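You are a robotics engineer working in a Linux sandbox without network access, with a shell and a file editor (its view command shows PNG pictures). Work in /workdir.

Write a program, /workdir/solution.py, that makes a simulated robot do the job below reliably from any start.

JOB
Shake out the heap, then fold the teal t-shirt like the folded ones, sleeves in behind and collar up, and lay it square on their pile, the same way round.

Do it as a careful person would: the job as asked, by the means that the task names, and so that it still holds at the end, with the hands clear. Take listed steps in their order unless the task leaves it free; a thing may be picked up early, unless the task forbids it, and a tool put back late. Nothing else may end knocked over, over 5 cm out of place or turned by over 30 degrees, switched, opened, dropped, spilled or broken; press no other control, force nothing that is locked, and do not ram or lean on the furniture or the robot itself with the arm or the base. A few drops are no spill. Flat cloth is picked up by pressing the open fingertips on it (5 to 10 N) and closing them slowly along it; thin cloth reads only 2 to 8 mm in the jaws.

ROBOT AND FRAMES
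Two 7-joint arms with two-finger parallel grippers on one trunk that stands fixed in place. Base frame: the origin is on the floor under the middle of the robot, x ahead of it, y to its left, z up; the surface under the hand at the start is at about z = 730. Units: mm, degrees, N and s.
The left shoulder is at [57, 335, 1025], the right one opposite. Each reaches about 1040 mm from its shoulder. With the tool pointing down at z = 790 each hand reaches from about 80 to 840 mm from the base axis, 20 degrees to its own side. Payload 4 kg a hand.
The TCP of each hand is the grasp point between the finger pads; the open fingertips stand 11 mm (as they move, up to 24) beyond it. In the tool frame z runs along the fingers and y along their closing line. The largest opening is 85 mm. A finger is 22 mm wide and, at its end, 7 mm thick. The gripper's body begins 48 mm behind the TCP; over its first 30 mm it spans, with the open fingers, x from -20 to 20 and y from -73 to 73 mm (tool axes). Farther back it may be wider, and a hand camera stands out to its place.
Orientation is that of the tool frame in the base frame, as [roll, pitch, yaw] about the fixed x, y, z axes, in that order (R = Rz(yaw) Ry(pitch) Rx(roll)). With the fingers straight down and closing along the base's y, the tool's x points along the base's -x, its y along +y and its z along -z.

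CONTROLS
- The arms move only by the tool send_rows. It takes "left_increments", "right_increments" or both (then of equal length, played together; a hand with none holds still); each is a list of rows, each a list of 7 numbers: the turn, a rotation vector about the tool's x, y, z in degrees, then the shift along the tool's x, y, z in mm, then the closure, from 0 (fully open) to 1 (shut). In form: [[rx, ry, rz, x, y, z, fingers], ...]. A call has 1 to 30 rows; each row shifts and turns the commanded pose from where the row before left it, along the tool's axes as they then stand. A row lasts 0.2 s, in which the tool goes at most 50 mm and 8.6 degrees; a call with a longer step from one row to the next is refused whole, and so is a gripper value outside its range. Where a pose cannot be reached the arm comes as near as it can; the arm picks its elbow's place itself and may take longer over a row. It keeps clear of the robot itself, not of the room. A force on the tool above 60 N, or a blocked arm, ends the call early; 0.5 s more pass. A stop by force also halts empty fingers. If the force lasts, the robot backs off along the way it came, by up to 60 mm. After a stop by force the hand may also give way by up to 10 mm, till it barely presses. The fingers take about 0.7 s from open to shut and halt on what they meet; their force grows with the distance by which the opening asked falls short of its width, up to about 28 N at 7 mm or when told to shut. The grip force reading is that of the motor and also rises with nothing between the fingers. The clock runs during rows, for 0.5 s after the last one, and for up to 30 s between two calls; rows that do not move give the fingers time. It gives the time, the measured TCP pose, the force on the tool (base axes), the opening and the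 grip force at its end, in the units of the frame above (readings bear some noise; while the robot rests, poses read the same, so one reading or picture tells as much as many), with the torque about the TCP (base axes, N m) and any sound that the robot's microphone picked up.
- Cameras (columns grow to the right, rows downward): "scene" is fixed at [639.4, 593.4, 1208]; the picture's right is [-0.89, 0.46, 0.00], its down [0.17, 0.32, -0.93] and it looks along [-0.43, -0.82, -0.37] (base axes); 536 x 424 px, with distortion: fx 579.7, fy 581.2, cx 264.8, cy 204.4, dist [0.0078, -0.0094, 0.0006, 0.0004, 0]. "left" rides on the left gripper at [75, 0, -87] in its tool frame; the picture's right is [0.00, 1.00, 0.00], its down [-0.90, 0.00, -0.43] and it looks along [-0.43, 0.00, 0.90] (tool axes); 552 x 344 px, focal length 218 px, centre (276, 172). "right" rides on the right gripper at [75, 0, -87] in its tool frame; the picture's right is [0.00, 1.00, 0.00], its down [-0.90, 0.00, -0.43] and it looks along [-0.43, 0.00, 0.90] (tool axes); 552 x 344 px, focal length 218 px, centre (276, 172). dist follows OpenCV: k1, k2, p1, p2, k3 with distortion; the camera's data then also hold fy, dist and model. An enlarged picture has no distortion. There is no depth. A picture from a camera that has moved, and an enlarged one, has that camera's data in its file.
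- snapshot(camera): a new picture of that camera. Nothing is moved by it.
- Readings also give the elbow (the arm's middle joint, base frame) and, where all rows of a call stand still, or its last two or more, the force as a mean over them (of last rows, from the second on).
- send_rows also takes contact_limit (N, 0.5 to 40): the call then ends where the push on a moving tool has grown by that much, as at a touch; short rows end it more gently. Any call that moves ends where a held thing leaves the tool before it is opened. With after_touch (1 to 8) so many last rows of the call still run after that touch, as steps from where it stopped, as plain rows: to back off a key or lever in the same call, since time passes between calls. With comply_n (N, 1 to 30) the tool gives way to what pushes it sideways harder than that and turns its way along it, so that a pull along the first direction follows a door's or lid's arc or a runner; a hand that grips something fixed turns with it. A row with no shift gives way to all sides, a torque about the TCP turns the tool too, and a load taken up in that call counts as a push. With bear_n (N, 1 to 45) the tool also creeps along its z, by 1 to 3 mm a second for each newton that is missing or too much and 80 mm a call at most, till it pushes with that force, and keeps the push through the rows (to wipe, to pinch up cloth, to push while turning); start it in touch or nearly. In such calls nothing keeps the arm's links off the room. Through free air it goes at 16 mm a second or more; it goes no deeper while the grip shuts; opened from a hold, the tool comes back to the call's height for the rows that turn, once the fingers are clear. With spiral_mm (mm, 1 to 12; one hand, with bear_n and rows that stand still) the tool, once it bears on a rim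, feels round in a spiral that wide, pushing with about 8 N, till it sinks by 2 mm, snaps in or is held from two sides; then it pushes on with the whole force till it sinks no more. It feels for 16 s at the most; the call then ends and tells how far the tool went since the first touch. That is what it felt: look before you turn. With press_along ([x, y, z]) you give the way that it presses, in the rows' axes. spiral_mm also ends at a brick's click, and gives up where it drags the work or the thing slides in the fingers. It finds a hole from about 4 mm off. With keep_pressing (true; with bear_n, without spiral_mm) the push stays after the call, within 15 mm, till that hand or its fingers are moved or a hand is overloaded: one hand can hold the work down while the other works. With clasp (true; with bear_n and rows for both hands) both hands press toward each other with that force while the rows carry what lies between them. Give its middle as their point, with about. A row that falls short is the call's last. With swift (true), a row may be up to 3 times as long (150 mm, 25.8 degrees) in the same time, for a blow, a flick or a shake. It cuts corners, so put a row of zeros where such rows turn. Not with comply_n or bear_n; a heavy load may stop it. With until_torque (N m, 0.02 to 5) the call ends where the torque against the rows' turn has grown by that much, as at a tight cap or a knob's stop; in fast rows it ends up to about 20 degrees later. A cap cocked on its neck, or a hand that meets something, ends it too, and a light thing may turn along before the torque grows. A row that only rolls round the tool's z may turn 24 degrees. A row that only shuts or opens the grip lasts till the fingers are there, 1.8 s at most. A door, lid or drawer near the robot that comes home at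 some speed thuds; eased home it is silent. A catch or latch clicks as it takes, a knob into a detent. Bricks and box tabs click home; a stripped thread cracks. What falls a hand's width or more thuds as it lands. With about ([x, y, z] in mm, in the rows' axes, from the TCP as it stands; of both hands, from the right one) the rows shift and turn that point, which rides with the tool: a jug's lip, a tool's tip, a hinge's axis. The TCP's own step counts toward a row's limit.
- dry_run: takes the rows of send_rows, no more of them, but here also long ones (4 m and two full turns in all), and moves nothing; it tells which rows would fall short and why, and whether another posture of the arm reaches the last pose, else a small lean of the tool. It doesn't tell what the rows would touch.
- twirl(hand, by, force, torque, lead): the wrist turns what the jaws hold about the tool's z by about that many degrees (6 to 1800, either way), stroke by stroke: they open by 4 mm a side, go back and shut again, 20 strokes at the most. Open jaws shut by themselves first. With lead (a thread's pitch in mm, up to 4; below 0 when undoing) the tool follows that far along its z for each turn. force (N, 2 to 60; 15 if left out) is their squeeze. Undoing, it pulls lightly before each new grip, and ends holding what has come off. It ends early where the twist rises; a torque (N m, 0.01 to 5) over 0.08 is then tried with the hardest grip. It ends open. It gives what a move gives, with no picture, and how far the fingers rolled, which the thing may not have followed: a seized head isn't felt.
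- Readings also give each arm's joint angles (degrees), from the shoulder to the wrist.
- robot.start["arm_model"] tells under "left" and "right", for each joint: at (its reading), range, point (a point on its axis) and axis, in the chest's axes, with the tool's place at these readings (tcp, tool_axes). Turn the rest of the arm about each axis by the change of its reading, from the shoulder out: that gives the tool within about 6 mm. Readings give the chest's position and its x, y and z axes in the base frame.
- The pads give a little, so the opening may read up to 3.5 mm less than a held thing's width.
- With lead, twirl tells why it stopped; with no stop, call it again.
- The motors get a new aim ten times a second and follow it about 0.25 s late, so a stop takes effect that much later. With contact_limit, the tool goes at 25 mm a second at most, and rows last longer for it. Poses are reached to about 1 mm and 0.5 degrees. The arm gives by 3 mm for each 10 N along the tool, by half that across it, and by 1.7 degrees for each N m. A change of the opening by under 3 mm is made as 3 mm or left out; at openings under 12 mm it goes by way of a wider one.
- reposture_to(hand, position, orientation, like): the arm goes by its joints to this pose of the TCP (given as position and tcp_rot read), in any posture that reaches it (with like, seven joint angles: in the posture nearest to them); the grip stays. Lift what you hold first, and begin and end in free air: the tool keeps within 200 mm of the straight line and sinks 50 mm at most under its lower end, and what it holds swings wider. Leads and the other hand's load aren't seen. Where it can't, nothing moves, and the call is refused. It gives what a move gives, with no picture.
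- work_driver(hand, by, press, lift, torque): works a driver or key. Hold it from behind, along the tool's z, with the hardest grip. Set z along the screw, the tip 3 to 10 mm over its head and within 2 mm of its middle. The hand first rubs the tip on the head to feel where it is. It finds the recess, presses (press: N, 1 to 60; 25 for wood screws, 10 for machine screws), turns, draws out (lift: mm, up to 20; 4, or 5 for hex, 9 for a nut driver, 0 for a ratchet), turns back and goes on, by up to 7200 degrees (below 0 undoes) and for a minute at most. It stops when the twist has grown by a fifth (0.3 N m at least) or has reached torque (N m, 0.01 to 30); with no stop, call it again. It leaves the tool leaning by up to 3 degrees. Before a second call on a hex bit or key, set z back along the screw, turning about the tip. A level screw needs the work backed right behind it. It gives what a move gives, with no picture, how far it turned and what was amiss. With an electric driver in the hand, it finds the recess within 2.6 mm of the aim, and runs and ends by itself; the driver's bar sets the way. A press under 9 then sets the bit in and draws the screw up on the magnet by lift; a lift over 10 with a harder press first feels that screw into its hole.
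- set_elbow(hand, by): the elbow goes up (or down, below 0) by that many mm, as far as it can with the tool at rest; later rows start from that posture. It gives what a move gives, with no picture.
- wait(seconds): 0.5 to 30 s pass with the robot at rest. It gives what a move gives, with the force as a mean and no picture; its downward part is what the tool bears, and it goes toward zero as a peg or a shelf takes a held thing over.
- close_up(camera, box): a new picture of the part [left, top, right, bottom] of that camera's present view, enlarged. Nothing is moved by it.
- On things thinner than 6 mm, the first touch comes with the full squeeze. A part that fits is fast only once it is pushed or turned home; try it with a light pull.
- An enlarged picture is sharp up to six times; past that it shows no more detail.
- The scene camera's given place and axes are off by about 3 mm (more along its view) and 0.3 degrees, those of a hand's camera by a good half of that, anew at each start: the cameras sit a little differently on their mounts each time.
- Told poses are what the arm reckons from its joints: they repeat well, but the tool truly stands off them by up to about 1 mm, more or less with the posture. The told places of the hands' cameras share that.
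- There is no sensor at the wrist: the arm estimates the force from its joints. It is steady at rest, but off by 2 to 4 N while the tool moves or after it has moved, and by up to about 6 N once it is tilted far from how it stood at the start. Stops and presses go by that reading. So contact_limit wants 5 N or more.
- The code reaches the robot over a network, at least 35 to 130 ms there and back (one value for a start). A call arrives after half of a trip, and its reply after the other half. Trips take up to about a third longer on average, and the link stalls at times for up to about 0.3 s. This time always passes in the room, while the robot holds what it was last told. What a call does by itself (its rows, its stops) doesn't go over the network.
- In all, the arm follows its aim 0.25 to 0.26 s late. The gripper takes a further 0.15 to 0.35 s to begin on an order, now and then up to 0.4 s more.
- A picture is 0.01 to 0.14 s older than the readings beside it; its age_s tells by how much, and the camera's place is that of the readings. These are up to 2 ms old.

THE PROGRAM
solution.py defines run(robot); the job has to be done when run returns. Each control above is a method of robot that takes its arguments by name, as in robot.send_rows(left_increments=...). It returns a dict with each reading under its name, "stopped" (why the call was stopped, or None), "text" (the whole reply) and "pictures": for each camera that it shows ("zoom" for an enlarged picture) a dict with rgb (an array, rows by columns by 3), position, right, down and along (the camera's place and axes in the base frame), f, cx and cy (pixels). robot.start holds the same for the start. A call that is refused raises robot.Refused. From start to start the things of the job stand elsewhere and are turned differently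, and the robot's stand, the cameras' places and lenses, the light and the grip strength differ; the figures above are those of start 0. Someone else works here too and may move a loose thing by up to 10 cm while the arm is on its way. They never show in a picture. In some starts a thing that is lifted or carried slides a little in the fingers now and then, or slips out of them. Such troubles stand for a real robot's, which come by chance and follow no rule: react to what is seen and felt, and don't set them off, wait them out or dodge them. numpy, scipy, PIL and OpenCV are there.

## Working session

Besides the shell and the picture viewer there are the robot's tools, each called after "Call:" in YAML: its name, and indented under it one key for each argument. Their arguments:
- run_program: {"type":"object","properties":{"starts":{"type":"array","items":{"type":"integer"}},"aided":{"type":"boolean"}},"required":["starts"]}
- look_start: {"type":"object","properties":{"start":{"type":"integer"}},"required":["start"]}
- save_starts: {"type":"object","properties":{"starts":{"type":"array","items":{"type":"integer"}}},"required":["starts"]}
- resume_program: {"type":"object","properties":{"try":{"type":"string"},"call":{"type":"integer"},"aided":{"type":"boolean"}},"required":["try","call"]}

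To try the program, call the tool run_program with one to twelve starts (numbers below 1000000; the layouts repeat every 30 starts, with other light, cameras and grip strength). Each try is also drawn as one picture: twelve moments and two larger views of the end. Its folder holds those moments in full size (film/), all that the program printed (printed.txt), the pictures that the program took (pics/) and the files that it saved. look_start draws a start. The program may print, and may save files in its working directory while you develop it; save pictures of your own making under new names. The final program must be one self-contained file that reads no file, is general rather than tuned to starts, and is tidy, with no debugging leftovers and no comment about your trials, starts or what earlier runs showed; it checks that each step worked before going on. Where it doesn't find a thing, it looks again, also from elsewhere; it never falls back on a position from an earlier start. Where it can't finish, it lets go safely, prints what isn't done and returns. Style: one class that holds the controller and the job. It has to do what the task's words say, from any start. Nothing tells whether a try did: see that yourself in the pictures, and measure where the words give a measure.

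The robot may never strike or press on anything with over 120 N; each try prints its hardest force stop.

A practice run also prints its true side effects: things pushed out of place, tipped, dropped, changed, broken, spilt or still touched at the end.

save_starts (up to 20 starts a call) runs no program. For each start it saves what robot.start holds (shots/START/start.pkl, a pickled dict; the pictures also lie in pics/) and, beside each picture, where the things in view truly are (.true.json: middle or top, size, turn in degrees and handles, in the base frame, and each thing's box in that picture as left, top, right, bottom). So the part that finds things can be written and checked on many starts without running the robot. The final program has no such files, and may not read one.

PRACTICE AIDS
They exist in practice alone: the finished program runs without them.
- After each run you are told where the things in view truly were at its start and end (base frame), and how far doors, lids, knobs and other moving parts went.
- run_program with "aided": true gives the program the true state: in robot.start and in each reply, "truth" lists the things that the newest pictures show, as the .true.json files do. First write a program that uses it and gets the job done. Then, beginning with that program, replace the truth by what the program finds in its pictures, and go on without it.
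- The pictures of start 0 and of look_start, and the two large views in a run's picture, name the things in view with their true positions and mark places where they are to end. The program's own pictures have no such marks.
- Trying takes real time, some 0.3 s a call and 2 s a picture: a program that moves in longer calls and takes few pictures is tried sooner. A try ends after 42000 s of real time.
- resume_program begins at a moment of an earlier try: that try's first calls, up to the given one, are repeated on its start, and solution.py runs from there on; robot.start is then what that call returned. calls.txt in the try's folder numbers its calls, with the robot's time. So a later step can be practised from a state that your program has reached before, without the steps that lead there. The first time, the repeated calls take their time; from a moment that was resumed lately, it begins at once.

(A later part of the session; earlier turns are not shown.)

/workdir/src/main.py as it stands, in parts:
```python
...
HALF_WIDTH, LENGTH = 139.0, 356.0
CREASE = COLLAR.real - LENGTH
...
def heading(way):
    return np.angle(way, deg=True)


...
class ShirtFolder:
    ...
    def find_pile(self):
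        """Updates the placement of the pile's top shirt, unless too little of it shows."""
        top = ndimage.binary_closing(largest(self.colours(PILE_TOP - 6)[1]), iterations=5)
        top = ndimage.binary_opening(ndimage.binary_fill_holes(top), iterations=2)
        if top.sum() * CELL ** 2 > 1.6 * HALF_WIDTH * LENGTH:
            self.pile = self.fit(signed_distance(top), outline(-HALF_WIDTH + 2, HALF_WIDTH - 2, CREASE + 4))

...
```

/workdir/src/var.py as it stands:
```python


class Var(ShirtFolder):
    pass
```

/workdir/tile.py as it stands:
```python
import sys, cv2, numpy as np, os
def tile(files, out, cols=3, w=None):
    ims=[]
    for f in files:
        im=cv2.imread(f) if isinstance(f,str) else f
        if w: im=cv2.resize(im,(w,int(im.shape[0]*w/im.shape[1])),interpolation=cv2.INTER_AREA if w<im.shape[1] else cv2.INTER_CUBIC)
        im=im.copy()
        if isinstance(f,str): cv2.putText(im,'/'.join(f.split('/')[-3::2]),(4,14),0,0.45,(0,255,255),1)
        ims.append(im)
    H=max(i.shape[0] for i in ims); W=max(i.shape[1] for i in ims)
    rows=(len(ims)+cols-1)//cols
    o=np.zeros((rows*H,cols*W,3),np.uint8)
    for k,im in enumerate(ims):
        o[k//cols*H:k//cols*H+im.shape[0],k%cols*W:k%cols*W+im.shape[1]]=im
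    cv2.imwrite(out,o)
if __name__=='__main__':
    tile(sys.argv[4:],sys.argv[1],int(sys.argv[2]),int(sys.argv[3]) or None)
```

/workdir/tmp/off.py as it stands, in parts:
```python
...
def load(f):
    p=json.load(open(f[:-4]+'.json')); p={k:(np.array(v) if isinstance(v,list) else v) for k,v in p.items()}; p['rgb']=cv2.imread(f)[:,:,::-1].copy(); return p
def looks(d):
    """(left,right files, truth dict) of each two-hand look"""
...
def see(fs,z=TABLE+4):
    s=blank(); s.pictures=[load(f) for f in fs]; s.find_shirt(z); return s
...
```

```bash
cd /workdir; sed -n 420,910p src/main.py | head -c 29000
```

```text
        """Runs the fingers through these openings while they bear on the cloth."""
        self.settle()
        rest = self.aim
        for step, opening in enumerate(openings):
            rub = {hand: 0.6 * (-1) ** step * toward(rest[hand][3]) for hand in hands}
            self.aim = {**rest, **{hand: rest[hand] + [rub[hand].real, rub[hand].imag, 0, 0, 0, 0, opening - rest[hand][6]] for hand in hands}}
            self.pause(1)
        self.send(hands, bear_n=8)
        self.settle()

    def release(self, sweep=0j, hands=None):
        """Queues opening the fingers, brushing them along by sweep and lifting them off the cloth."""
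        hands = hands or list(self.twist)
        self.twist = {hand: twist for hand, twist in self.twist.items() if hand not in hands}
        self.set_fingers(hands, JAW)
        for shift, rise in ((0j, 1), (0j, 1), (sweep, 4)):
            self.glide({hand: self.pose(hand, flat(self.aim[hand]) + shift, self.aim[hand][2] + rise) for hand in hands}, speed=150, ease=False)
        self.glide({hand: self.pose(hand, z=self.aim[hand][2] + 130) for hand in hands}, speed=400, ease=False)

    def put_down(self):
        """Lowers whatever is still held to the table and lets go of it."""
        self.queue = []
        hands, self.twist, self.collar_way = list(self.twist), {}, 0j
        self.settle()
        self.glide({hand: self.pose(hand, z=PILE_TOP + 66) for hand in hands if self.aim[hand][2] > PILE_TOP + 66}, speed=400)
        self.release(hands=hands or HANDS)

    # ------------------------------------------------------------------ seeing

    def look_pose(self, hand, shift=0j):
        place, turn = LOOKOUTS[hand]
        out = self.outward(hand, place + shift)
        return self.pose(hand, place + shift, 1318, heading(out) + turn, 25 * unit(out))

    def set_fingers(self, hands, opening):
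        self.aim = {**self.aim, **{hand: np.r_[self.aim[hand][:6], opening] for hand in hands}}
        self.pause(2)

    def look(self, hands=HANDS, shift=0j):
        """Raises the hands, takes their pictures and finds the shirt in them."""
        self.go({hand: self.look_pose(hand, shift) for hand in hands})
        if any(self.aim[hand][6] < 85 for hand in hands):
            self.set_fingers(hands, 85)
            self.send()
        self.pictures = [self.robot.snapshot(camera=hand)["pictures"][hand] for hand in hands]
        self.find_shirt(TABLE + 4)

    def survey(self):
        """Finds the shirt and the pile, looking from other places too if one of them does not show."""
        for shift in (0j, 140 + 0j, 60 + 120j):
            try:
                self.look(HANDS, shift)
            except RuntimeError:
                continue
            self.find_pile()
            if self.pile:
                return
        raise RuntimeError("the shirt or the pile is not in view")

    def colours(self, z):
        """Maps, at a height, of where all cameras see the shirt's teal, the pile's purple and a print."""
        fingers = [FINGERS_IN_VIEW, FINGERS_IN_VIEW * [-1, 1] + [552, 0]]
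        clear = cv2.fillPoly(np.ones(self.pictures[0]["rgb"].shape[:2], np.float32), fingers, 0)
        shares = np.full((3, *GRID.shape), np.inf)
        for picture in self.pictures:
            pixels = pixels_of(picture, GRID, z)
            seen = cv2.remap(clear, pixels, None, cv2.INTER_LINEAR) > 0.99
            rgb = cv2.GaussianBlur(cv2.remap(np.float32(picture["rgb"]), pixels, None, cv2.INTER_LINEAR), (0, 0), 1)
            brightness = rgb.sum(2)
            table = seen & (brightness > np.percentile(brightness[seen], 55))
            red, green, blue = np.moveaxis(rgb / np.median(rgb[table], 0), 2, 0)
            contrast = np.array([(green - red) / 0.085, (blue - green) / 0.14, (red - blue) / 0.25])
            shares = np.where(seen, np.minimum(shares, contrast), shares)
        return np.isfinite(shares) & (shares > 1)

    def find_shirt(self, z):
        teal, purple, ink = self.colours(z)
        teal = ndimage.binary_opening(teal)
        if teal.sum() * CELL ** 2 < 8000:
            raise RuntimeError("the shirt is not in view")
        labels = ndimage.label(ink)[0]
        rims = [np.bincount(labels[ndimage.binary_dilation(cloth, iterations=6)], minlength=labels.max() + 1) for cloth in (teal, purple)]
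        self.ink = ink & (rims[0] > rims[1])[labels]
        self.shirt = ndimage.binary_fill_holes(largest(ndimage.binary_closing(teal | self.ink, iterations=4)))
        self.distance = signed_distance(self.shirt)

    def find_pile(self):
        """Updates the placement of the pile's top shirt, unless too little of it shows."""
        top = ndimage.binary_closing(largest(self.colours(PILE_TOP - 6)[1]), iterations=5)
        top = ndimage.binary_opening(ndimage.binary_fill_holes(top), iterations=2)
        if top.sum() * CELL ** 2 > 1.6 * HALF_WIDTH * LENGTH:
            self.pile = self.fit(signed_distance(top), outline(-HALF_WIDTH + 2, HALF_WIDTH - 2, CREASE + 4))

    @staticmethod
    def refine(distance, shape, placement):
        """Draws an outline onto the nearest edges. Gives its placement and the length that then matches."""
        (points, normals), (origin, axis) = shape, placement
        for reach in (24, 18, 14, 10, 8, 6, 6, 6):
            places = origin + axis * points
            gaps, ways = sample(distance, places), slope(distance, places)
            weights = np.exp(-(gaps / reach) ** 2 / 2) * (dot(ways, axis * normals) > 0.85)
            rates = np.c_[ways.real, ways.imag, dot(ways, 1j * axis * points) / 300]
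            step = -np.linalg.solve(rates.T @ (weights[:, None] * rates) + 0.5 * np.eye(3), rates.T @ (weights * gaps))
            origin, axis = origin + flat(step), axis * np.exp(1j * step[2] / 300)
        return (origin, axis), 6 * weights.sum()

    def fit(self, distance, shape, way=0j):
        """The placement at which an outline follows most of a region's edge and leaves least of it out.

        Its axis is sought near way, if that is given.
        """
        edge = GRID[np.abs(distance) < 1][::3]
        points, normals = shape[0][::2], shape[1][::2]
        middle, turns = edge.mean(), heading(slope(distance, edge)[:, None] / normals)
        votes = np.zeros((90, 120, 120), np.float32)
        for change in (-2, -1, 0, 1, 2):
            turn = (np.round(turns / 4).astype(int) + change) % 90
            origin = (edge[:, None] - toward(4 * turn) * points - middle) / 10 + 60.5 + 60.5j
            np.add.at(votes, (turn, *(np.clip(part, 0, 119).astype(int) for part in (origin.real, origin.imag))), 1)
        votes = ndimage.gaussian_filter(votes, (0.5, 0.9, 0.9), mode="wrap")
        votes[dot(toward(4 * np.arange(90)), way) < 0.7 * abs(way)] = 0
        peaks = np.argwhere((votes == ndimage.maximum_filter(votes, 5, mode="wrap")) & (votes > 0))
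        results = []
        for turn, row, column in peaks[np.argsort(-votes[tuple(peaks.T)])[:30]]:
            (origin, axis), matched = self.refine(distance, shape, (middle + 10 * complex(row - 60, column - 60), toward(4 * turn)))
            left_out = ((distance < -6) & ~enclosed(origin + axis * points)).sum() * CELL ** 2
            results.append((matched - left_out / 50, (origin, axis)))
        return max(results, key=lambda result: result[0])[1]

    def on_shirt(self, places):
        return self.placement[0] + self.placement[1] * places

    def cloth(self, placement):
        """The places that the shirt covers, counted as on a shirt at this placement."""
        return (GRID[self.shirt] - placement[0]) / placement[1]

    def misfit(self, shape):
        """By how much the shirt falls short of each point of an outline, and how far it sticks out of it."""
        places = self.on_shirt(shape[0])
        return sample(self.distance, places), signed_distance(enclosed(places))[self.shirt].max()

    def face_up(self):
        return (self.ink & (np.abs(GRID - self.on_shirt(PRINT)) < 85)).sum() * CELL ** 2 > 3000

    def rim(self, reach, least):
        """Points round the shirt at steps of 2 mm, its bend there over so many steps, and its corners that bend more than least."""
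        pixels = max(cv2.findContours(np.uint8(self.shirt), cv2.RETR_EXTERNAL, cv2.CHAIN_APPROX_NONE)[0], key=len)[:, 0]
        rim = evenly(ndimage.gaussian_filter1d(GRID[pixels[:, 1], pixels[:, 0]], 1, mode="wrap"), 2)
        bend = heading((np.roll(rim, -reach) - rim) * (rim - np.roll(rim, reach)).conj())
        return rim, bend, np.flatnonzero((bend == ndimage.maximum_filter1d(bend, 3 * reach // 2 + 1, mode="wrap")) & (bend > least))

    def find_top_edge(self):
        """A place on each shoulder, if the shirt's edge runs in one arch from cuff to cuff."""
        rim, _, tips = self.rim(22, 62)
        for first, last in zip(tips, np.r_[tips[1:], tips[:1] + len(rim)]):
            walk = rim.take(range(first, last + 1), mode="wrap")
            arch = dot(walk - walk[0], -1j * unit(walk[-1] - walk[0]))
            if 670 < 2 * len(walk) < 840 and 70 < arch[len(walk) // 2] < 205 and arch.min() > -12:
                return walk[[65, -65]]
        return None

    def find_collar(self):
        """The collar's two tips and a place on each shoulder, if the collar shows on the shirt's edge."""
        rim, bend, tips = self.rim(11, 25)
        best, least = None, 11.0
        for first in tips:
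            for last in [tip for tip in np.r_[tips, tips + len(rim)] if 48 < tip - first < 95]:
                chord = rim[last % len(rim)] - rim[first]
                walk = (rim.take(range(first - 38, last + 39), mode="wrap") - rim[first]) / unit(chord)
                neck = walk[38:-38]
                curve = np.clip(4 * neck.real * (1 - neck.real / abs(chord)) / abs(chord), 0, 1) ** 0.8
                sag = curve @ neck.imag / (curve @ curve + 1e-9)
                falls = heading(np.array([-walk[0].conj(), walk[-1] - abs(chord)]))
                errors = np.r_[(abs(chord) - 143) / 16, (sag - 16) / 8, np.std(neck.imag - sag * curve) / 2.5, (falls - 28) / 17]
                chest = rim[first] + chord / 2 + 120j * unit(chord)
                if errors @ errors < least and sample(self.distance, chest)[0] < -45:
                    best, least = (first, last), errors @ errors
        if best is None:
            return None
        shoulders = []
        for tip, step in zip(best, (-1, 1)):
            bends = np.abs(bend.take(tip + step * np.arange(25, self.WALK // 2), mode="wrap"))
            shoulders.append(tip + step * (25 + np.argmax(np.r_[bends > 35, True])))
        return rim.take(best, mode="wrap"), rim.take(shoulders, mode="wrap")

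    def edge_at(self, side, along):
        """How far from its middle line the shirt ends on one side, at these places along it."""
        cloth = self.cloth(self.placement)
        return np.array([(side * cloth.imag[np.abs(cloth.real - place) < 3]).max(initial=0) for place in along])

    def straight_edge(self, side, start, end):
        """The line that one side follows, as its distance from the middle line and its slant, and how far the side strays from it."""
        along = np.arange(start, end, 12)
        edge = self.edge_at(side, along)
        slant, width = stats.siegelslopes(edge, along)
        return width, side * slant, np.abs(edge - width - slant * along).max()

    # ------------------------------------------------------------------ shaking out

    def hang_and_trail(self, height):
        """Lifts the shirt in the right hand, shakes it and draws it out on the table, up to a height of the hand.

        Gives its loose tip, the heading in which that points and the length from the hand to it.
        """
        top, end = 680 + 130j, 330 - 390j
        self.glide({RIGHT: self.pose(RIGHT, z=TABLE + 176)},
                   {RIGHT: self.pose(RIGHT, top, 1516, heading(self.outward(RIGHT, top)))}, speed=550)
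        for shift, z in ((-40j, 1426), (0, 1516), (-40j, 1426), (0, 1516)):
            self.glide({RIGHT: self.pose(RIGHT, top + shift, z)}, ease=False)
        self.pause(2)
        self.glide({RIGHT: self.pose(RIGHT, end, TABLE + height, heading(self.outward(RIGHT, end)))}, speed=400)
        self.look([LEFT])
        cloth = GRID[self.shirt]
        tip = cloth[np.argmax(dot(cloth, top - end))]
        return tip, heading(top - end), abs(tip - end) + 0.55 * height

    def lay_by_diagonal(self):
        """Hangs the shirt from its lowest tip till it hangs from corner to corner, and lays it down by these."""
        middle, self.lays, self.collar_way = GRID[self.shirt].mean(), 0, 0j
        inner = self.distance < max(-16 - 14 * self.mishaps, 0.8 * self.distance.min())
        cloth = GRID[inner & self.within_reach(RIGHT, GRID) & (self.off_pile(GRID) > 45)]
        tip = cloth[np.argmax(np.abs(cloth - middle))] if len(cloth) else middle
        self.go({LEFT: self.look_pose(LEFT)})
        self.pinch({RIGHT: self.grip_near(RIGHT, tip, heading(middle - tip), 400)})
        tip, way, length = self.hang_and_trail(86)
        for _ in range(4):
            self.release()
            self.pinch({RIGHT: self.grip_near(RIGHT, tip, way)})
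            tip, way, length = self.hang_and_trail(206)
            if length > 640:
                break
        self.pinch({LEFT: self.grip_near(LEFT, tip, way)}, way, [(450 + 0j, 100, 700)])
        self.twist[RIGHT] = self.aim[RIGHT][3] - way
        self.hang_and_lay(400 - 405j, 100, 440, length - 60, 800)

    def hang_and_lay(self, end, line, drop, span, longest=None, sweep=0.0):
        """Lifts the shirt in both hands, shakes it and lays it down across the table, the right hand ending at end.

        The cloth hangs by drop. With longest the hands feel for the span, up to that, at which it is taut.
        """
        away, top = toward(line - 90) * np.sign(600 - end.real), TABLE + drop + 16
        start = end + (longest or span) / 2 * toward(line) + away * (drop + 25)
        self.carry(start - 200 * away, line, span, top - 20)
        span, last = self.pull_taut(longest) if longest else (span, span + self.LATE)
        start = end + span / 2 * toward(line) + away * (drop + 25)
        for back, dip in ((70, 0), (180, 50)):
            self.glide(self.pair(start - back * away, line, span, top - dip), ease=False)
        self.glide(self.pair(start, line, span, top), speed=450, ease=False)
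        self.pause(self.REST)
        middle = end + (span + last) / 4 * toward(line)
        self.glide(*(self.pair(middle + back * away, line, width, TABLE + rise)
                     for back, rise, width in ((26, 30, max(span, last)), (0, 9, last))), speed=400)
        self.release(-sweep * away)

    def pull_taut(self, longest):
        """Moves the hands apart till the cloth between them pulls back. Gives spans at which it is taut and at ease."""
        self.send()
        (middle, line, span), z = self.held_line(), self.aim[RIGHT][2]
        self.settle()
        self.glide(self.pair(middle, line, longest, z), speed=50, ease=False)
        self.send(contact_limit=6)
        self.note(f"taut from {span:.0f} at {self.held_line()[2]:.0f}")
        taut = self.held_line()[2]
        return max(taut - self.EASE, span), max(taut - 35, span)

    def carry(self, middle, line, span, z):
        """Queues lifting the pair of hands and swinging them round to a pose."""
        start, (middle0, line0, span0) = dict(self.aim), self.held_line()
        stops = []
        for share in np.linspace(0, 1, 9)[1:]:
            across = share ** 1.5
            stop = self.pair(middle0 + across * (middle - middle0), line0 + across * (line - line0), span0 + share * (span - span0), z)
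            for hand, pose in stop.items():
                pose[2] += (1 - share) * (start[hand][2] - z)
                pose[3] += (1 - share) * (start[hand][3] - line0 - self.twist[hand])
            stops.append(stop)
        self.glide(*stops, speed=500)

    def take(self, grips, later, span, layered=()):
        """Pinches the shirt at two grips. Gives the span nearest to the wanted one that suits them."""
        self.pinch(grips, line_of(grips[RIGHT][0], grips[LEFT][0]), [(middle, line, span) for middle, line in later], layered)
        self.lays += 1
        return np.clip(span, *(self.held_line()[2] + np.array([-40, 70]))) + self.EARLY

    def lay_by(self, grips, end, line, drop, span, sweep, fold=False):
        """Takes the shirt at two grips and lays it down anew. For a fold it is held by both layers and drawn taut."""
        middle = end + span / 2 * toward(line)
        span = self.take(grips, [(middle + along * np.sign(600 - end.real), line) for along in (0, drop)], span, [LEFT] * fold)
        held = self.held_line()[2]
        self.hang_and_lay(end, line, drop, held + 11 if fold else span, fold and held + self.STRETCH, sweep)

    def clear_of_pile(self, end, line, span):
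        """Moves the right hand's last place to the right till the left hand ends beside the pile."""
        ends = end - 10j * np.arange(16)
        return ends[np.argmax(np.r_[self.off_pile(ends + span * toward(line))[:-1] > 50, True])]

    def corner(self, corner):
        """The tip of the cloth that stands for a corner of the fitted outline."""
        cloth = GRID[self.shirt]
        offsets = cloth - self.on_shirt(corner)
        return cloth[np.argmax(dot(offsets, self.placement[1] * unit(corner + 80)) - 0.3 * np.abs(offsets))]

    def turns_face_up(self, right, left):
        """Whether the shirt, held at these places and laid down toward the robot, comes to lie face up."""
        return self.face_up() == (dot(self.on_shirt(-60) - right, -1j * (left - right)) > 0)

    def shows_print(self, middle, line, top):
        """Whether the scene camera sees the print on the shirt that hangs below this line."""
        self.send()
        picture = self.robot.snapshot(camera="scene")["pictures"]["scene"]
        along, down = np.meshgrid(np.arange(-200, 200, 4), np.arange(40, 400, 4))
        rgb = cv2.remap(np.float32(picture["rgb"]), pixels_of(picture, middle + along * toward(line), top - down), None, cv2.INTER_LINEAR)
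        area = ((rgb[..., 0] > 2 * rgb[..., 2]) & (rgb[..., 0] > 50)).sum() * 4 ** 2
        self.note(f"print area {area}")
        return area > 1200

    def lay_by_shoulders(self, shoulders):
        """Hangs the shirt from its shoulders, sees where its front is and lays it down with that up."""
        grips = self.two_grips(*sorted(shoulders, key=np.imag))
        if not grips:
            return False
        near, middle, far, top = 250 - 110j, 490 - 110j, 870 - 110j, TABLE + 596
        sight = heading(flat(self.robot.start["pictures"]["scene"]["position"]) - middle)
        line = sight + (38 if sight < 90 else -38)
        span = self.take(grips, [(middle, line), (near, 90), (far, 90)], abs(grips[LEFT][0] - grips[RIGHT][0]) + 12)
        self.carry(middle, line, span, top)
        front_is_far = self.shows_print(middle, line, top) == (line > sight)
        self.hang_and_lay((near if front_is_far else far) - 0.5j * span, 90, 580, span)
        self.collar_way = -1 + 0j if front_is_far else 1 + 0j
        return True

    def lay_by_hem(self):
        """Hangs the shirt from the corners of its hem and lays it down in the direction that brings it face up."""
        right, left = sorted((self.corner(on_side(HEM, side)) for side in (1, -1)), key=np.imag)
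        grips = self.two_grips(right, left, 90, inset=self.INSET)
        if not grips or abs(left - right) < 300:
            return False
        if self.turns_face_up(right, left):
            self.lay_by(grips, self.clear_of_pile(232 - 215j, 78, 440), 78, 660, self.HEMSPAN, 20)
            self.collar_way = toward(-12)
        else:
            self.lay_by(grips, 925 - 250j, 97, 650, self.HEMSPAN, 20)
            self.collar_way = toward(187)
        return True

    def shake_out(self):
        """Takes a step toward an open shirt that lies face up, or makes the first fold. Gives the step to take next."""
        collar, shape = self.find_collar(), outline()
        self.placement = self.fit(self.distance, shape, self.collar_way)
        gaps, beyond = self.misfit(shape)
        body = (np.abs(gaps[shape[0].real < -30]) < 25).mean()
        if body > 0.6 and beyond < 90 and self.lays < 6:
            if collar and self.face_up() and self.fold_first_side(collar[0].mean()):
                return self.fold_second_side
            if self.lay_by_hem():
                return self.shake_out
        if self.lays < 4:
            shoulders = collar[1] if collar else self.find_top_edge()
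            if shoulders is not None and self.lay_by_shoulders(shoulders):
                return self.shake_out
            if (np.abs(gaps) < 12).mean() > 0.25 and beyond < 200 and self.lay_by_hem():
                return self.shake_out
        return self.lay_heap_out()

    # ------------------------------------------------------------------ folding

    def fold_grips(self, width):
        """Grips at both ends of a fold line, the right hand's at the shoulder."""
        ends = [self.on_shirt(along + 1j * width) for along in (275, HEM.real - 30)]
        grips = self.two_grips(*ends, inset=self.INSET, track=self.placement[1])
        return grips and {**grips, LEFT: (grips[LEFT][0] + self.DEEP * self.placement[1], grips[LEFT][1])}

    def fold_first_side(self, neck):
        """Hangs the face-up shirt from a fold line and lays it down with that side under it, if it lies smooth enough."""
        along = np.arange(HEM.real + 50, HEM.real + 170, 15)
        widths = [np.median(self.edge_at(side, along)) for side in (1, -1)]
        hem = self.on_shirt(HEM.real + 0.5j * (widths[0] - widths[1]))
        if sum(widths) < 440 - 10 * self.lays or abs(neck - self.on_shirt(COLLAR.real)) > 45:
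            return False
        axis = unit(neck - hem)
        self.placement = (neck - COLLAR.real * axis, axis)
        grips = self.fold_grips(-self.W)
        length = abs(grips[LEFT][0] - grips[RIGHT][0]) if grips else 0
        self.note(f"first: widths {np.round(widths)} length {length:.0f}")
        if not 586 - 12 * self.lays < length < 666:
            return False
        self.lay_by(grips, 450 - 400j, 90, self.W + CUFF.imag, length, 30, fold=True)
        self.collar_way = -1j
        return True

    def square_up(self, middle, slant):
        """Puts the placement's middle line at this distance from where it was, and at this slant."""
        self.placement = (self.on_shirt(1j * middle), self.placement[1] * unit(1 + 1j * slant))

    def fold_second_side(self):
        """Lifts the far fold line till the side beyond it hangs, and lays it back with that side under it."""
        shape = outline(-self.W - 4)
        self.placement = self.fit(self.distance, shape, self.collar_way)
        self.misfit(shape)
        width, slant, stray = self.straight_edge(-1, HEM.real + 30, 215)
        self.square_up(self.W + 4 - width, slant)
        collar, (origin, axis) = self.find_collar(), self.placement
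        neck = ((collar[0].mean() - origin) / axis).imag if collar else 0
        self.note(f"second: width {width:.0f} stray {stray:.0f} neck {neck:.0f} {bool(collar)}")
        grips = self.fold_grips(self.W + np.clip(2 * neck, -8, 8))
        if stray > 30 or abs(neck) > 30 or not self.face_up() or not grips:
            return self.lay_heap_out()
        line = line_of(grips[RIGHT][0], grips[LEFT][0])
        self.pinch(grips, line, [(self.on_shirt(-60 - 90j), line, 600)], [LEFT])
        (middle, line, span), inward = self.held_line(), -1j * axis
        self.glide(*(self.pair(middle + shift * inward + gain / 2 * toward(line), line, span + gain, TABLE + rise) for shift, rise, gain in ((30, 25, 0), (225, 230, 15))), speed=350)
        middle, (taut, last) = middle + 8 * toward(line), self.pull_taut(span + self.STRETCH)
        self.glide(*(self.pair(middle + shift * inward, line, width, TABLE + rise) for shift, rise, width in ((35, 30, taut), (self.SHORT, 8, last))), speed=300)
        self.release(-30 * inward)
        return self.lay_on_pile

    def lay_on_pile(self):
        """Lifts the strip at its crease, so that it doubles, and draws it onto the pile with the collar trailing."""
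        shape = outline(-self.W - 4, self.W + 4)
        self.placement = self.fit(self.distance, shape, self.collar_way)
        self.misfit(shape)
        widths, slants, strays = zip(*(self.straight_edge(side, HEM.real + 30, 215) for side in (1, -1)))
        self.square_up((widths[0] - widths[1]) / 2, np.mean(slants))
        crease = self.cloth(self.placement).real.max() - LENGTH
        self.note(f"strip: widths {np.round(widths)} slants {np.round(slants, 3)} strays {np.round(strays)} crease {crease:.0f}")
        if max(strays) > 35 or abs(sum(widths) - 2 * self.W - 8) > 40 or not self.face_up():
            return self.lay_heap_out()
        axis, (origin, way) = self.placement[1], self.pile
        line, final, span = heading(axis) + 90, heading(way) + 90, sum(widths) - 2 * self.UIN
        middle, held = self.on_shirt(crease), CREASE + self.HELD
        line += self.BIAS
        grips = {hand: (middle + SIDE[hand] * span / 2 * toward(line), line) for hand in HANDS}
        run_in = [(self.X1 + 1j * self.Y1, self.A1, self.Z1), (self.X2 + 1j * self.Y2, self.A2, self.Z2), (130 + 1j * self.Y3, self.A3, self.Z3), (1j * self.Y4, self.A4, 18)]
        keys = [(middle + along * axis, line, TABLE + rise) for along, rise in ((self.BACK, self.H0), (self.BACK - self.ROLL + 1j * self.SKEW, self.LIFT))]
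        keys += [(origin + way * (held + place), final + turn, PILE_TOP + rise) for place, turn, rise in run_in]
        keys = np.array([(place.real, place.imag, z, turned) for place, turned, z in keys])
        walked = np.r_[0, np.cumsum(np.linalg.norm(np.diff(keys[:, :3], axis=0), axis=1))]
        path = PchipInterpolator(walked, keys)(np.linspace(0, walked[-1], 25))
        self.pinch(grips, line, [(flat(key), key[3], span) for key in path[::6]], HANDS)
        span = self.held_line()[2]
        self.glide(*(self.pair(middle + along * axis, line, span + self.PULL, TABLE + rise)
                     for along, rise in ((self.BACK / 14, 25), (self.BACK / 2, self.HB), (self.BACK, self.H0))), speed=300)
        self.glide(*(self.pair(flat(key), key[3], span + self.PULL, key[2]) for key in path), speed=self.SPEED)
        self.release(-30 * way)
        return self.check_pile

    def measure_packet(self):
        middle = self.pile[0] + self.pile[1] * (CREASE + LENGTH / 2)
        self.look([LEFT], middle - 80 * unit(self.outward(LEFT, middle)) - LOOKOUTS[LEFT][0])
        self.find_shirt(PILE_TOP + 12)
        self.placement = self.pile
        along = np.linspace(CREASE + 20, 225, 8)
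        cloth = self.cloth(self.pile)
        self.note(f"pile: x {cloth.real.min() - CREASE:.0f} {cloth.real.max() - COLLAR.real:.0f} R {np.round(self.edge_at(-1, along))} L {np.round(self.edge_at(1, along))}")
        self.misfit(outline(-HALF_WIDTH, HALF_WIDTH, CREASE))

    def check_pile(self):
        self.measure_packet()
        return None

    def note(self, text):
        pass

    # ------------------------------------------------------------------ the job

    def work(self):
        step, trouble = self.lay_heap_out, "it ran out of tries"
        for _ in range(MOST_STEPS):
            try:
                self.survey()
                step, self.mishaps = step(), 0
            except (RuntimeError, self.robot.Refused) as error:
                trouble, self.mishaps = str(error), self.mishaps + 1
                self.put_down()
                if self.mishaps > 2:
                    step = self.lay_heap_out
            if step is None:
                return
        self.send()
        print(f"The shirt is not folded on the pile: {trouble}.")

    def lay_heap_out(self):
        self.lay_by_diagonal()
        return self.shake_out


MOST_STEPS = 22


def run(robot):
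    ShirtFolder(robot).work()
```

```bash
cd /workdir; sed -n 420,910p src/main.py | tail -c +29001; cat sim/op.py; cat sim/fl.py; cat sim/par.sh; nproc
```

```text
from three import *
def score(r):
    c=r.c; a=np.radians(r.pile[2]); U=np.array([[np.cos(a),np.sin(a)],[-np.sin(a),np.cos(a)]]); L=(c.x[:,:2]-r.pile[:2])@U.T
    out=[]
    for T in (c.T,c.T[(c.uv[c.T][...,1]>-90).all(1)]):
        m=np.zeros((900,900),'u1')
        for t in T: cv2.fillConvexPoly(m,(L[t]+450).astype('i4'),1)
        e=np.array([np.r_[np.where(m[:,k])[0],450][[0,-2 if m[:,k].any() else 0]]-450 for k in np.linspace(-158,115,12).astype(int)+450])
        out.append(np.r_[e[:,0]+132,e[:,1]-132]); lo=np.array([np.r_[np.where(m[k])[0],450][0]-450 for k in np.linspace(-110,110,8).astype(int)+450])
    e=np.r_[out[0],out[1],lo+181,[L[:,0].max()-176]*3]
    return np.sqrt(np.mean(e**2.))+0.3*np.abs(e).max()+0.25*np.abs(out[0]-out[1]).max()+0.3*max(c.x[:,2].max()-818,0)+3*len(r.warn)
def run(n,par={},cloth={},layers=None,ims=None):
    for k,v in {**BASE,**par}.items(): setattr(G['Var'],k,v)
    name=f"/workdir/sim/heaps/strip{n%2+10}_{cloth.get('bend',9)}_{par.get('KEY','')}.pkl"; res=[99]
    def prep(r,s):
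        if not os.path.exists(name):
            r.lay_flat(np.array([630,-140])+r.rs.uniform(-10,10,2),-12+r.rs.uniform(-3,3),True); s.collar_way=1+0j; step=s.shake_out
            for k in range(2):
                s.look(); s.find_pile(); step=step(); s.send(); r.wait(1)
            print('   made',step==s.lay_on_pile,r.profile(r.where([0,-40])[:2],-90)); pickle.dump(r.c.x,open(name,'wb'))
        r.c.set(pickle.load(open(name,'rb'))); r.quiet=0; r.wait(.3); s.collar_way=-1j; r.on=1; r.warn.clear()
        s.look(); s.find_pile(); r.layers=layers
        try: s.lay_on_pile()
        except (RuntimeError,Refused) as e: print('  X',e); return
        s.send(); res[0]=score(r)
        if ims is not None:
            ims.append(shot(r,r.pile,f'{n} {list(par.values())} {list(cloth.values())} {layers}',520)); print(f' {res[0]:.1f}',n,r.profile(),list(par.values()),list(cloth.values()),layers)
            for w in r.warn[:2]: print('    ',w[:150])
    episode(n,prep=prep,heap=False,cloth=cloth); return res[0]
if __name__=='__main__':
    ims=[]
    for a in eval(sys.argv[1]): run(*a,ims=ims)
    tile(ims,sys.argv[2],int(os.environ.get('COLS',6)),310)
from go import *
def prep(r,s):
    r.lay_flat(np.array([650,-100])+r.rs.uniform(-10,10,2),-12+r.rs.uniform(-3,3),True); s.collar_way=1+0j; s.lay_heap_out=s.shake_out; G['MOST_STEPS']=4; s.work()
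for n in eval(sys.argv[1]): episode(n,prep=prep,heap=False,cloth=dict(bend=11))
#!/bin/bash
# par.sh script listA listB
cd /workdir/sim; export Q=1
python3 $1 "$2" /workdir/tmp/b.png > /workdir/tmp/o0 2>&1 &
python3 $1 "$3" /workdir/tmp/c.png > /workdir/tmp/o1 2>&1; wait; (head -22 /workdir/tmp/o0; head -22 /workdir/tmp/o1) | cut -c1-200
cd ..; python3 -c "
import cv2,numpy as np
a,b=cv2.imread('tmp/b.png'),cv2.imread('tmp/c.png'); w=max(a.shape[1],b.shape[1])
cv2.imwrite('tmp/a.png',np.vstack([np.pad(i,((0,0),(0,w-i.shape[1]),(0,0))) for i in (a,b)]))"
2
```

```bash
cd /workdir/sim; cat three.py | head -40; time (CLS=Real timeout 500 python3 fl.py "[33]" 2>&1 | grep -v "sent\|went" | cut -c1-170 | tail -40)
```

```text
from go import *
sys.path.insert(0,'/workdir'); from tile import tile
def shot(r,c,txt,f=520,size=380):
    sc=r.scene; r.scene=lambda skip=None:(r.c.x,r.c.T,np.zeros((1,3)))
    im=r.view([c[0]-1,c[1],1500],[c[0],c[1],740],f,size,size); r.scene=sc
    cv2.putText(im,txt,(3,14),0,.45,(0,255,255),1); return im
BASE={k:v for k,v in vars(G['ShirtFolder']).items() if k.isupper()}
def run(n,bend,first,last,par={},ims=None,show=(2,3),cloth={}):
    "steps first..last-1; states are cached after each step"
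    for k,v in {**BASE,**par}.items(): setattr(G['ShirtFolder'],k,v)
    def prep(r,s):
        r.lay_flat(np.array([565,-45])+r.rs.uniform(-15,15,2),88+r.rs.uniform(-4,4),n%2==0); step=s.fold_first_side
        name=lambda k:f'/workdir/sim/heaps/s{n}_{bend}_{k}.pkl'
        if first:
            x,s.placement=pickle.load(open(name(first-1),'rb')); r.c.set(x); step=[0,s.fold_second_side,s.fold_in_half,s.lay_on_pile][first]
        for k in range(first,last):
            s.look(); s.find_pile()
            try: step=step()
            except RuntimeError as e: print('  X',e); s.put_down()
            s.send(); r.wait(1); pickle.dump((r.c.x,s.placement),open(name(k),'wb'))
            if k in show: ims.append(shot(r,r.c.x.mean(0) if k<3 else r.pile,f'{n} b{bend} s{k} {list(par.values())}',520 if k>1 else 370))
            if step is None: break
    return episode(n,film=True,prep=prep,heap=False,cloth=dict(bend=bend,**cloth))
if __name__=='__main__':
    ims=[]
    for a in eval(sys.argv[1]): run(*a,ims=ims,show=eval(os.environ.get('SHOW','(2,3)')))
    tile(ims,sys.argv[2] if len(sys.argv)>2 else '/workdir/tmp/a.png',int(os.environ.get('COLS',5)))
33 {'ok': False, 'edges': [-5.0, 8.0, -20.0, 18.0], 'neck': [140.0, 14.0], 'up': 0.95, 'top': 0.99, 'wob': 22, 'zmax': 834, 't': 133, 'awake': 29, 'calls': 35} 16s ['SELF
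real	0m16.984s
user	0m16.492s
sys	0m0.432s
```

```bash
cd /workdir; cat tmp/off.py; ls runs/012_start22 runs/012_start22/pics | head -30
```

```text
import sys,glob,cv2,json,re,numpy as np
sys.path.insert(0,'/workdir')
from tile import tile
G={}; exec(compile(open('/workdir/src/main.py').read(),'/workdir/src/main.py','exec'),G); globals().update({k:v for k,v in G.items() if not k.startswith('__')})
def load(f):
    p=json.load(open(f[:-4]+'.json')); p={k:(np.array(v) if isinstance(v,list) else v) for k,v in p.items()}; p['rgb']=cv2.imread(f)[:,:,::-1].copy(); return p
def looks(d):
    """(left,right files, truth dict) of each two-hand look"""
    out=[]
    for f in sorted(glob.glob(d+'/pics/*_left.png'))[1:]:
        k=int(f[-12:-9]); r=f'{d}/pics/{k+1:03d}_right.png'
        try: p=json.load(open(f[:-4]+'.json')); q=json.load(open(r[:-4]+'.json'))
        except: continue
        if p['position'][2]>1300 and q['position'][2]>1300: out.append((f,r))
    T=[eval(l.split('truth ',1)[1]) for l in open(d+'/log.txt') if 'truth {' in l and 'own_corners' in l and 'lies_open' in l]
    return out,T
def blank():
    s=object.__new__(ShirtFolder); s.pile=None; s.mishaps=0; s.lays=0; s.collar_way=0j; return s
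def see(fs,z=TABLE+4):
    s=blank(); s.pictures=[load(f) for f in fs]; s.find_shirt(z); return s
def top(s,z=TABLE+3):
    total,weight=0,1e-6
    clear=cv2.fillPoly(np.ones((344,552),np.float32),[FINGERS_IN_VIEW,FINGERS_IN_VIEW*[-1,1]+[552,0]],0)
    for p in s.pictures:
        px=pixels_of(p,GRID,z); w=(cv2.remap(clear,px,None,cv2.INTER_LINEAR)>.99)*(600/np.hypot(abs(GRID-flat(p['position'])),600))**8
        rgb=cv2.remap(np.float32(p['rgb']),px,None,cv2.INTER_CUBIC); total=total+w[...,None]*rgb*225/np.percentile(rgb,80,axis=(0,1)); weight=weight+w[...,None]
    return np.ascontiguousarray(np.clip(total/weight,0,255).astype('u1')[:,:,::-1])
def mark(im,places,col,r=3):
    for m in np.ravel(places): cv2.circle(im,tuple(int(v) for v in cell(m)[::-1]),r,col,1)
runs/012_start22:
calls.txt
dbg_01.png
film
film.png
log.txt
pics
printed.txt
solution.py

runs/012_start22/pics:
000_left.json
000_left.png
000_right.json
000_right.png
000_scene.json
000_scene.png
005_left.json
005_left.png
006_right.json
006_right.png
007_scene.json
007_scene.png
```

```bash
cd /workdir; cat > tmp/t1.py <<'E'
from off import *
import glob
for d in sorted(glob.glob('/workdir/runs/012_start*')):
    L,T=looks(d)
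    out=[]
    for fs in L[:8]:
        try:
            s=see(fs); s.find_pile(); out.append(None if not s.pile else (np.round(s.pile[0]+s.pile[1]*(CREASE+LENGTH/2)),round(heading(s.pile[1]),1)))
        except RuntimeError as e: out.append('X')
    print(d[-2:],out[:5])
E
cd tmp; python3 t1.py | sed 's/np.complex128//g; s/np.float64//g'; cd ..; python3 -c "
import json;p=json.load(open('sim/piles.json'));print(p)" | cut -c1-1200; cat sim/go.py
```

```text
12 [((476+463j), (-3.5)), ((476+463j), (-3.4)), ((475+463j), (-3.5)), ((475+463j), (-3.6)), ((476+463j), (-3.5))]
13 [((433+462j), (6.6)), ((433+462j), (6.7)), ((432+462j), (6.7)), ((433+462j), (6.7)), ((432+462j), (6.7))]
14 [((501+475j), (19.8)), ((501+475j), (19.8)), ((501+475j), (19.9)), ((501+475j), (19.7)), ((501+475j), (19.9))]
15 [((490+388j), (1.4)), ((491+389j), (1.6)), ((492+389j), (1.7)), ((492+389j), (1.6)), ((491+389j), (1.8))]
16 [((424+425j), (7.7)), ((424+425j), (7.7)), ((424+425j), (7.8)), ((424+425j), (7.6)), ((424+424j), (8.0))]
17 [((454+455j), (14.9)), ((454+455j), (15.0)), ((453+455j), (14.9)), ((454+455j), (15.0)), ((454+455j), (15.0))]
18 [((505+420j), (19.8)), ((505+420j), (19.8)), ((505+420j), (19.7)), ((505+420j), (19.7)), ((506+420j), (19.7))]
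19 [((402+500j), (3.1)), ((402+500j), (3.2)), ((402+500j), (3.2)), ((402+500j), (3.2)), ((402+500j), (3.1))]
20 [((514+514j), (20.1)), ((514+514j), (20.0)), ((514+514j), (20.2)), ((514+514j), (20.1)), ((514+514j), (20.1))]
21 [((456+504j), (-7.3)), ((456+503j), (-7.3)), ((457+503j), (-7.3)), ((456+504j), (-7.2)), ((456+503j), (-7.2))]
22 [((472+404j), (-12.9))]
23 [((455+450j), (-11.5)), ((455+450j), (-11.6)), ((455+450j), (-11.5)), ((456+450j), (-11.6)), ((455+450j), (-11.5))]
{'0': [466.0, 400.0, 4.0], '1': [446.0, 415.0, 4.0], '2': [512.0, 457.0, -5.0], '3': [389.0, 443.0, 1.0], '4': [419.0, 481.0, -1.0], '5': [476.0, 394.0, -18.0], '6': [457.0, 441.0, 14.0], '7': [463.0, 459.0, -13.0], '8': [425.0, 383.0, 5.0], '10': [474.0, 523.0, 22.0], '11': [459.0, 427.0, 1.0], '12': [477.0, 464.0, -3.0], '13': [432.0, 460.0, 7.0], '14': [507.0, 475.0, 20.0], '15': [494.0, 388.0, 2.0], '16': [430.0, 422.0, 8.0], '17': [458.0, 455.0, 15.0], '18': [506.0, 417.0, 20.0], '19': [406.0, 495.0, 4.0], '20': [516.0, 516.0, 20.0], '21': [462.0, 501.0, -6.0], '22': [475.0, 404.0, -12.0], '23': [457.0, 446.0, -11.0], '24': [469.0, 419.0, -14.0], '25': [513.0, 521.0, -8.0], '26': [474.0, 443.0, -15.0], '27': [491.0, 498.0, -1.0], '28': [464.0, 526.0, 10.0], '29': [474.0, 487.0, 17.0]}
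import sys, os, shutil, time, traceback
os.environ['OMP_NUM_THREADS']=os.environ['OPENBLAS_NUM_THREADS']='1'
from robot import *
cv2.setNumThreads(1)
G={}; exec(compile(open('/workdir/src/main.py').read(),'/workdir/src/main.py','exec'),G); exec(compile(open('/workdir/src/var.py').read(),'var','exec'),G); exec(compile(open('/workdir/src/dev.py').read(),'dev','exec'),G)
def episode(n,film=False,prep=None,top=1,**kw):
    d=f'/workdir/tmp/sim/{n}'; shutil.rmtree(d,ignore_errors=True); os.makedirs(d); G['Dev'].folder=d
    r=Robot(n,out=film or None,**kw); s=G[os.environ.get('CLS','Dev')](r); t=time.time(); note=r.note; r.note=lambda m:(s.log('   ##',m),r.warn.append(m))
    def few(f):
        def call(*a):
            keep,r.layers=r.layers,top
            try: return f(*a)
            finally: r.layers=keep
        return call
    s.lay_by_diagonal=few(s.lay_by_diagonal); s.lay_by_shoulders=few(s.lay_by_shoulders)
    try: (prep or (lambda r,s:s.work()))(r,s)
    except Exception: traceback.print_exc()
    if not os.environ.get('Q'): print(n,r.judge(),f'{time.time()-t:.0f}s',[w[:60] for w in r.warn][:6],flush=True)
    if film: r.save_film(d+'/film.png')
    return r,s
if __name__=='__main__':
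    for n in eval(sys.argv[1]): episode(n,**eval(sys.argv[2] if len(sys.argv)>2 else '{}'))
```

```bash
cd /workdir; grep -n "##\|XX\|>>\|strip\|pile:" tmp/sim/33/log.txt | cut -c1-220; grep -n "SELF" sim/robot.py | cut -c1-260
```

```text
5:[    1 c  11.9] >> shake_out 
9:[    1 c  11.9] >> fold_first_side ((919-163j),)
11:[    1 c  11.9] >> pinch ({'left': ((252-165j), (168)), 'right': ((838-284j), (168))}, (168), [((450-101j), 90, (597)), ((929-101j), 90, (597))], ['left'])
16:[    1 c  28.1] >> hang_and_lay ((450-400j), 90, 479, 607, 651, 30)
26:[    5 c  51.8] >> fold_second_side 
31:[    5 c  51.8] >> pinch ({'left': ((700+219j), (90)), 'right': ((700-386j), (90))}, (89), [((483-97j), (89), 600)], ['left'])
45:[    8 c  88.7] >> lay_on_pile 
47:[    9 c  88.7] strip: widths [136. 137.] slants [-0.007  0.004] strays [3. 4.] crease -84
48:[    9 c  88.7] >> pinch ({'left': ((669-70j), (0)), 'right': ((479-72j), (0))}, (0), [((577-316j), (0), (190)), ((583-40j), (0), (190)), ((618+234j), (23), (190)), ((489+432j), (81), (190)), ((227+444j), (90), (190))
57:[   15 c 111.3]    ## SELF left upper right fore 8 at [226. 543. 810.] [228. 345. 810.]
62:[   16 c 127.0] >> check_pile 
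64:[   16 c 133.3] pile: x 1 1 R [144. 146. 157. 157. 157. 155. 154. 136.] L [144. 146. 147. 145. 147. 149. 144. 134.]
144:                if np.linalg.norm(a+b-c-d)<900 and segdist(a,b,c,d)<r+q+10: say('self',f'SELF left {n1} right {n2} {segdist(a,b,c,d)-r-q:.0f} at {s.p["left"].round()} {s.p["right"].round()}')
199:        if any('SELF' in m or 'BASE' in m for m in got): s.q[hand]=q0; s.note('REPOSTURE refused '+got[0]); raise Refused('it found no way there; nothing moved')
```

```bash
cd /workdir/sim; C="dict(bend=13,mu=.7,mu_table=.4,mu_pile=1.0)"; time ./par.sh op.py "[(12,p,$C) for p in ({}, {'BIAS':3},{'BIAS':-3},{'Y2':20,'Y3':30},{'Y2':20,'Y3':30,'A2':0,'A3':3},{'A2':0,'A3':3})]" "[(12,p,$C) for p in ({'Y1':-90,'Y2':20,'Y3':30},{'A4':3},{'A3':-10,'Y3':20,'Y2':10},{'SKEW':60},{'SKEW':-20},{'X1':440,'X2':320,'Y2':10,'Y3':15})]"
```

```text
 21.9 12 x -182..181 R [-141, -145, -149, -151, -150, -147, -148, -128] L [126, 129, 129, 129, 129, 130, 128, 131] z [799.0, 823.0] [] [13, 0.7, 0.4, 1.0] None
 27.3 12 x -183..181 R [-128, -141, -147, -149, -147, -148, -152, -148] L [128, 131, 134, 126, 124, 121, 118, 119] z [800.0, 830.0] [3] [13, 0.7, 0.4, 1.0] None
 23.0 12 x -183..185 R [-139, -138, -139, -138, -137, -134, -134, -113] L [132, 134, 137, 139, 141, 143, 147, 153] z [795.0, 818.0] [-3] [13, 0.7, 0.4, 1.0] None
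 22.3 12 x -182..182 R [-123, -125, -124, -122, -128, -131, -127, -116] L [139, 142, 142, 138, 140, 143, 145, 148] z [798.0, 821.0] [20, 30] [13, 0.7, 0.4, 1.0] None
 80.1 12 x -176..184 R [-124, -134, -137, -139, -136, -130, -128, -107] L [141, 142, 148, 148, 149, 151, 151, 155] z [796.0, 823.0] [20, 30, 0, 3] [13, 0.7, 0.4, 1.0] None
 17.5 12 x -181..182 R [-125, -129, -128, -129, -131, -133, -133, -126] L [131, 132, 133, 137, 137, 134, 134, 141] z [799.0, 822.0] [0, 3] [13, 0.7, 0.4, 1.0] None
 17.0 12 x -180..183 R [-128, -127, -126, -122, -121, -125, -127, -119] L [136, 131, 132, 133, 133, 136, 138, 140] z [799.0, 822.0] [-90, 20, 30] [13, 0.7, 0.4, 1.0] None
 22.2 12 x -182..184 R [-124, -128, -130, -126, -129, -130, -128, -118] L [131, 129, 134, 138, 142, 144, 146, 149] z [799.0, 823.0] [3] [13, 0.7, 0.4, 1.0] None
 15.3 12 x -181..181 R [-130, -129, -127, -127, -134, -139, -136, -131] L [135, 132, 129, 131, 132, 132, 129, 134] z [798.0, 822.0] [-10, 20, 10] [13, 0.7, 0.4, 1.0] None
 17.4 12 x -182..182 R [-132, -132, -131, -130, -138, -140, -137, -131] L [126, 130, 133, 134, 135, 133, 132, 134] z [798.0, 823.0] [60] [13, 0.7, 0.4, 1.0] None
 18.0 12 x -180..180 R [-128, -126, -127, -125, -127, -127, -125, -123] L [136, 141, 144, 147, 147, 139, 139, 140] z [798.0, 821.0] [-20] [13, 0.7, 0.4, 1.0] None
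 14.6 12 x -181..181 R [-130, -134, -127, -123, -127, -133, -129, -128] L [131, 129, 128, 130, 130, 130, 130, 135] z [797.0, 821.0] [440, 320, 10, 15] [13, 0.7, 0.4, 1.0] None
real	0m44.154s
user	1m25.880s
sys	0m1.069s
```

```bash
cd /workdir; cat tmp/fin2.py; cat tmp/fin3.py; python3 tmp/fin2.py 012 "[12,13,14,15,16,18,19,20,21,23]"
```

```text
import sys; sys.path.insert(0,'/workdir/tmp'); sys.path.insert(0,'/workdir')
from fin import *
run,ids=sys.argv[1],eval(sys.argv[2]); ims=[]; back=eval(sys.argv[3]) if len(sys.argv)>3 else (-1,)
for n in ids:
    d=f'runs/{run}_start{n}'; x,y,a=re.search(r'pile middle \((\d+)\+(\d+)j\) (\S+)',open(d+'/log.txt').read()).groups(); c=complex(int(x),int(y)); a=float(a)
    for b in back:
        f=sorted(glob.glob(d+f'/pics/*_left.png'))[b]; im=warp(load(f),c,a,778,size=460)
        cv2.rectangle(im,(230-143,230-186),(230+143,230+186),(0,0,255),1); cv2.putText(im,f'{n} {f[-12:-9]}',(3,14),0,.5,(0,0,255),1); ims.append(im)
tile(ims,'tmp/a.png',4)
import sys; sys.path.insert(0,'/workdir/tmp'); sys.path.insert(0,'/workdir')
from fin import *
run,ids=sys.argv[1],eval(sys.argv[2]); ims=[]
for n in ids:
    d=f'runs/{run}_start{n}'; L=open(d+'/log.txt').read(); x,y,a=re.search(r'pile middle \((\d+)\+(\d+)j\) (\S+)',L).groups(); c=complex(int(x),int(y)); a=float(a); k=L.count('pile: x')
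    lf=sorted(glob.glob(d+f'/pics/*_left.png')); rf=sorted(glob.glob(d+f'/pics/*_right.png'))
    for f in (lf[1],lf[-k],rf[-1]):
        im=warp(load(f),c,a,778 if f!=lf[1] else 766,size=460); im=np.clip(255*(im/255.)**.75,0,255).astype('u1')
        cv2.rectangle(im,(230-143,230-186),(230+143,230+186),(0,0,255),1); cv2.putText(im,f'{n} {f[-13:-4]}',(3,14),0,.5,(0,0,255),1); ims.append(im)
    t=re.findall(r"truth (\{.*'lies_open.*\})",L)[-1]; t=eval(t); loc=lambda p:np.round((complex(*p[:2])-c)*np.exp(-1j*np.radians(a)))
    print(n,'centre',loc(t['centre']),'corners',[loc(p) for p in t['corners']],'own',[loc(p) for p in t['own_corners']],'neck',loc(t['neck']),t['top_z'],'pile',c,a)
tile(ims,'tmp/a.png',3)
```

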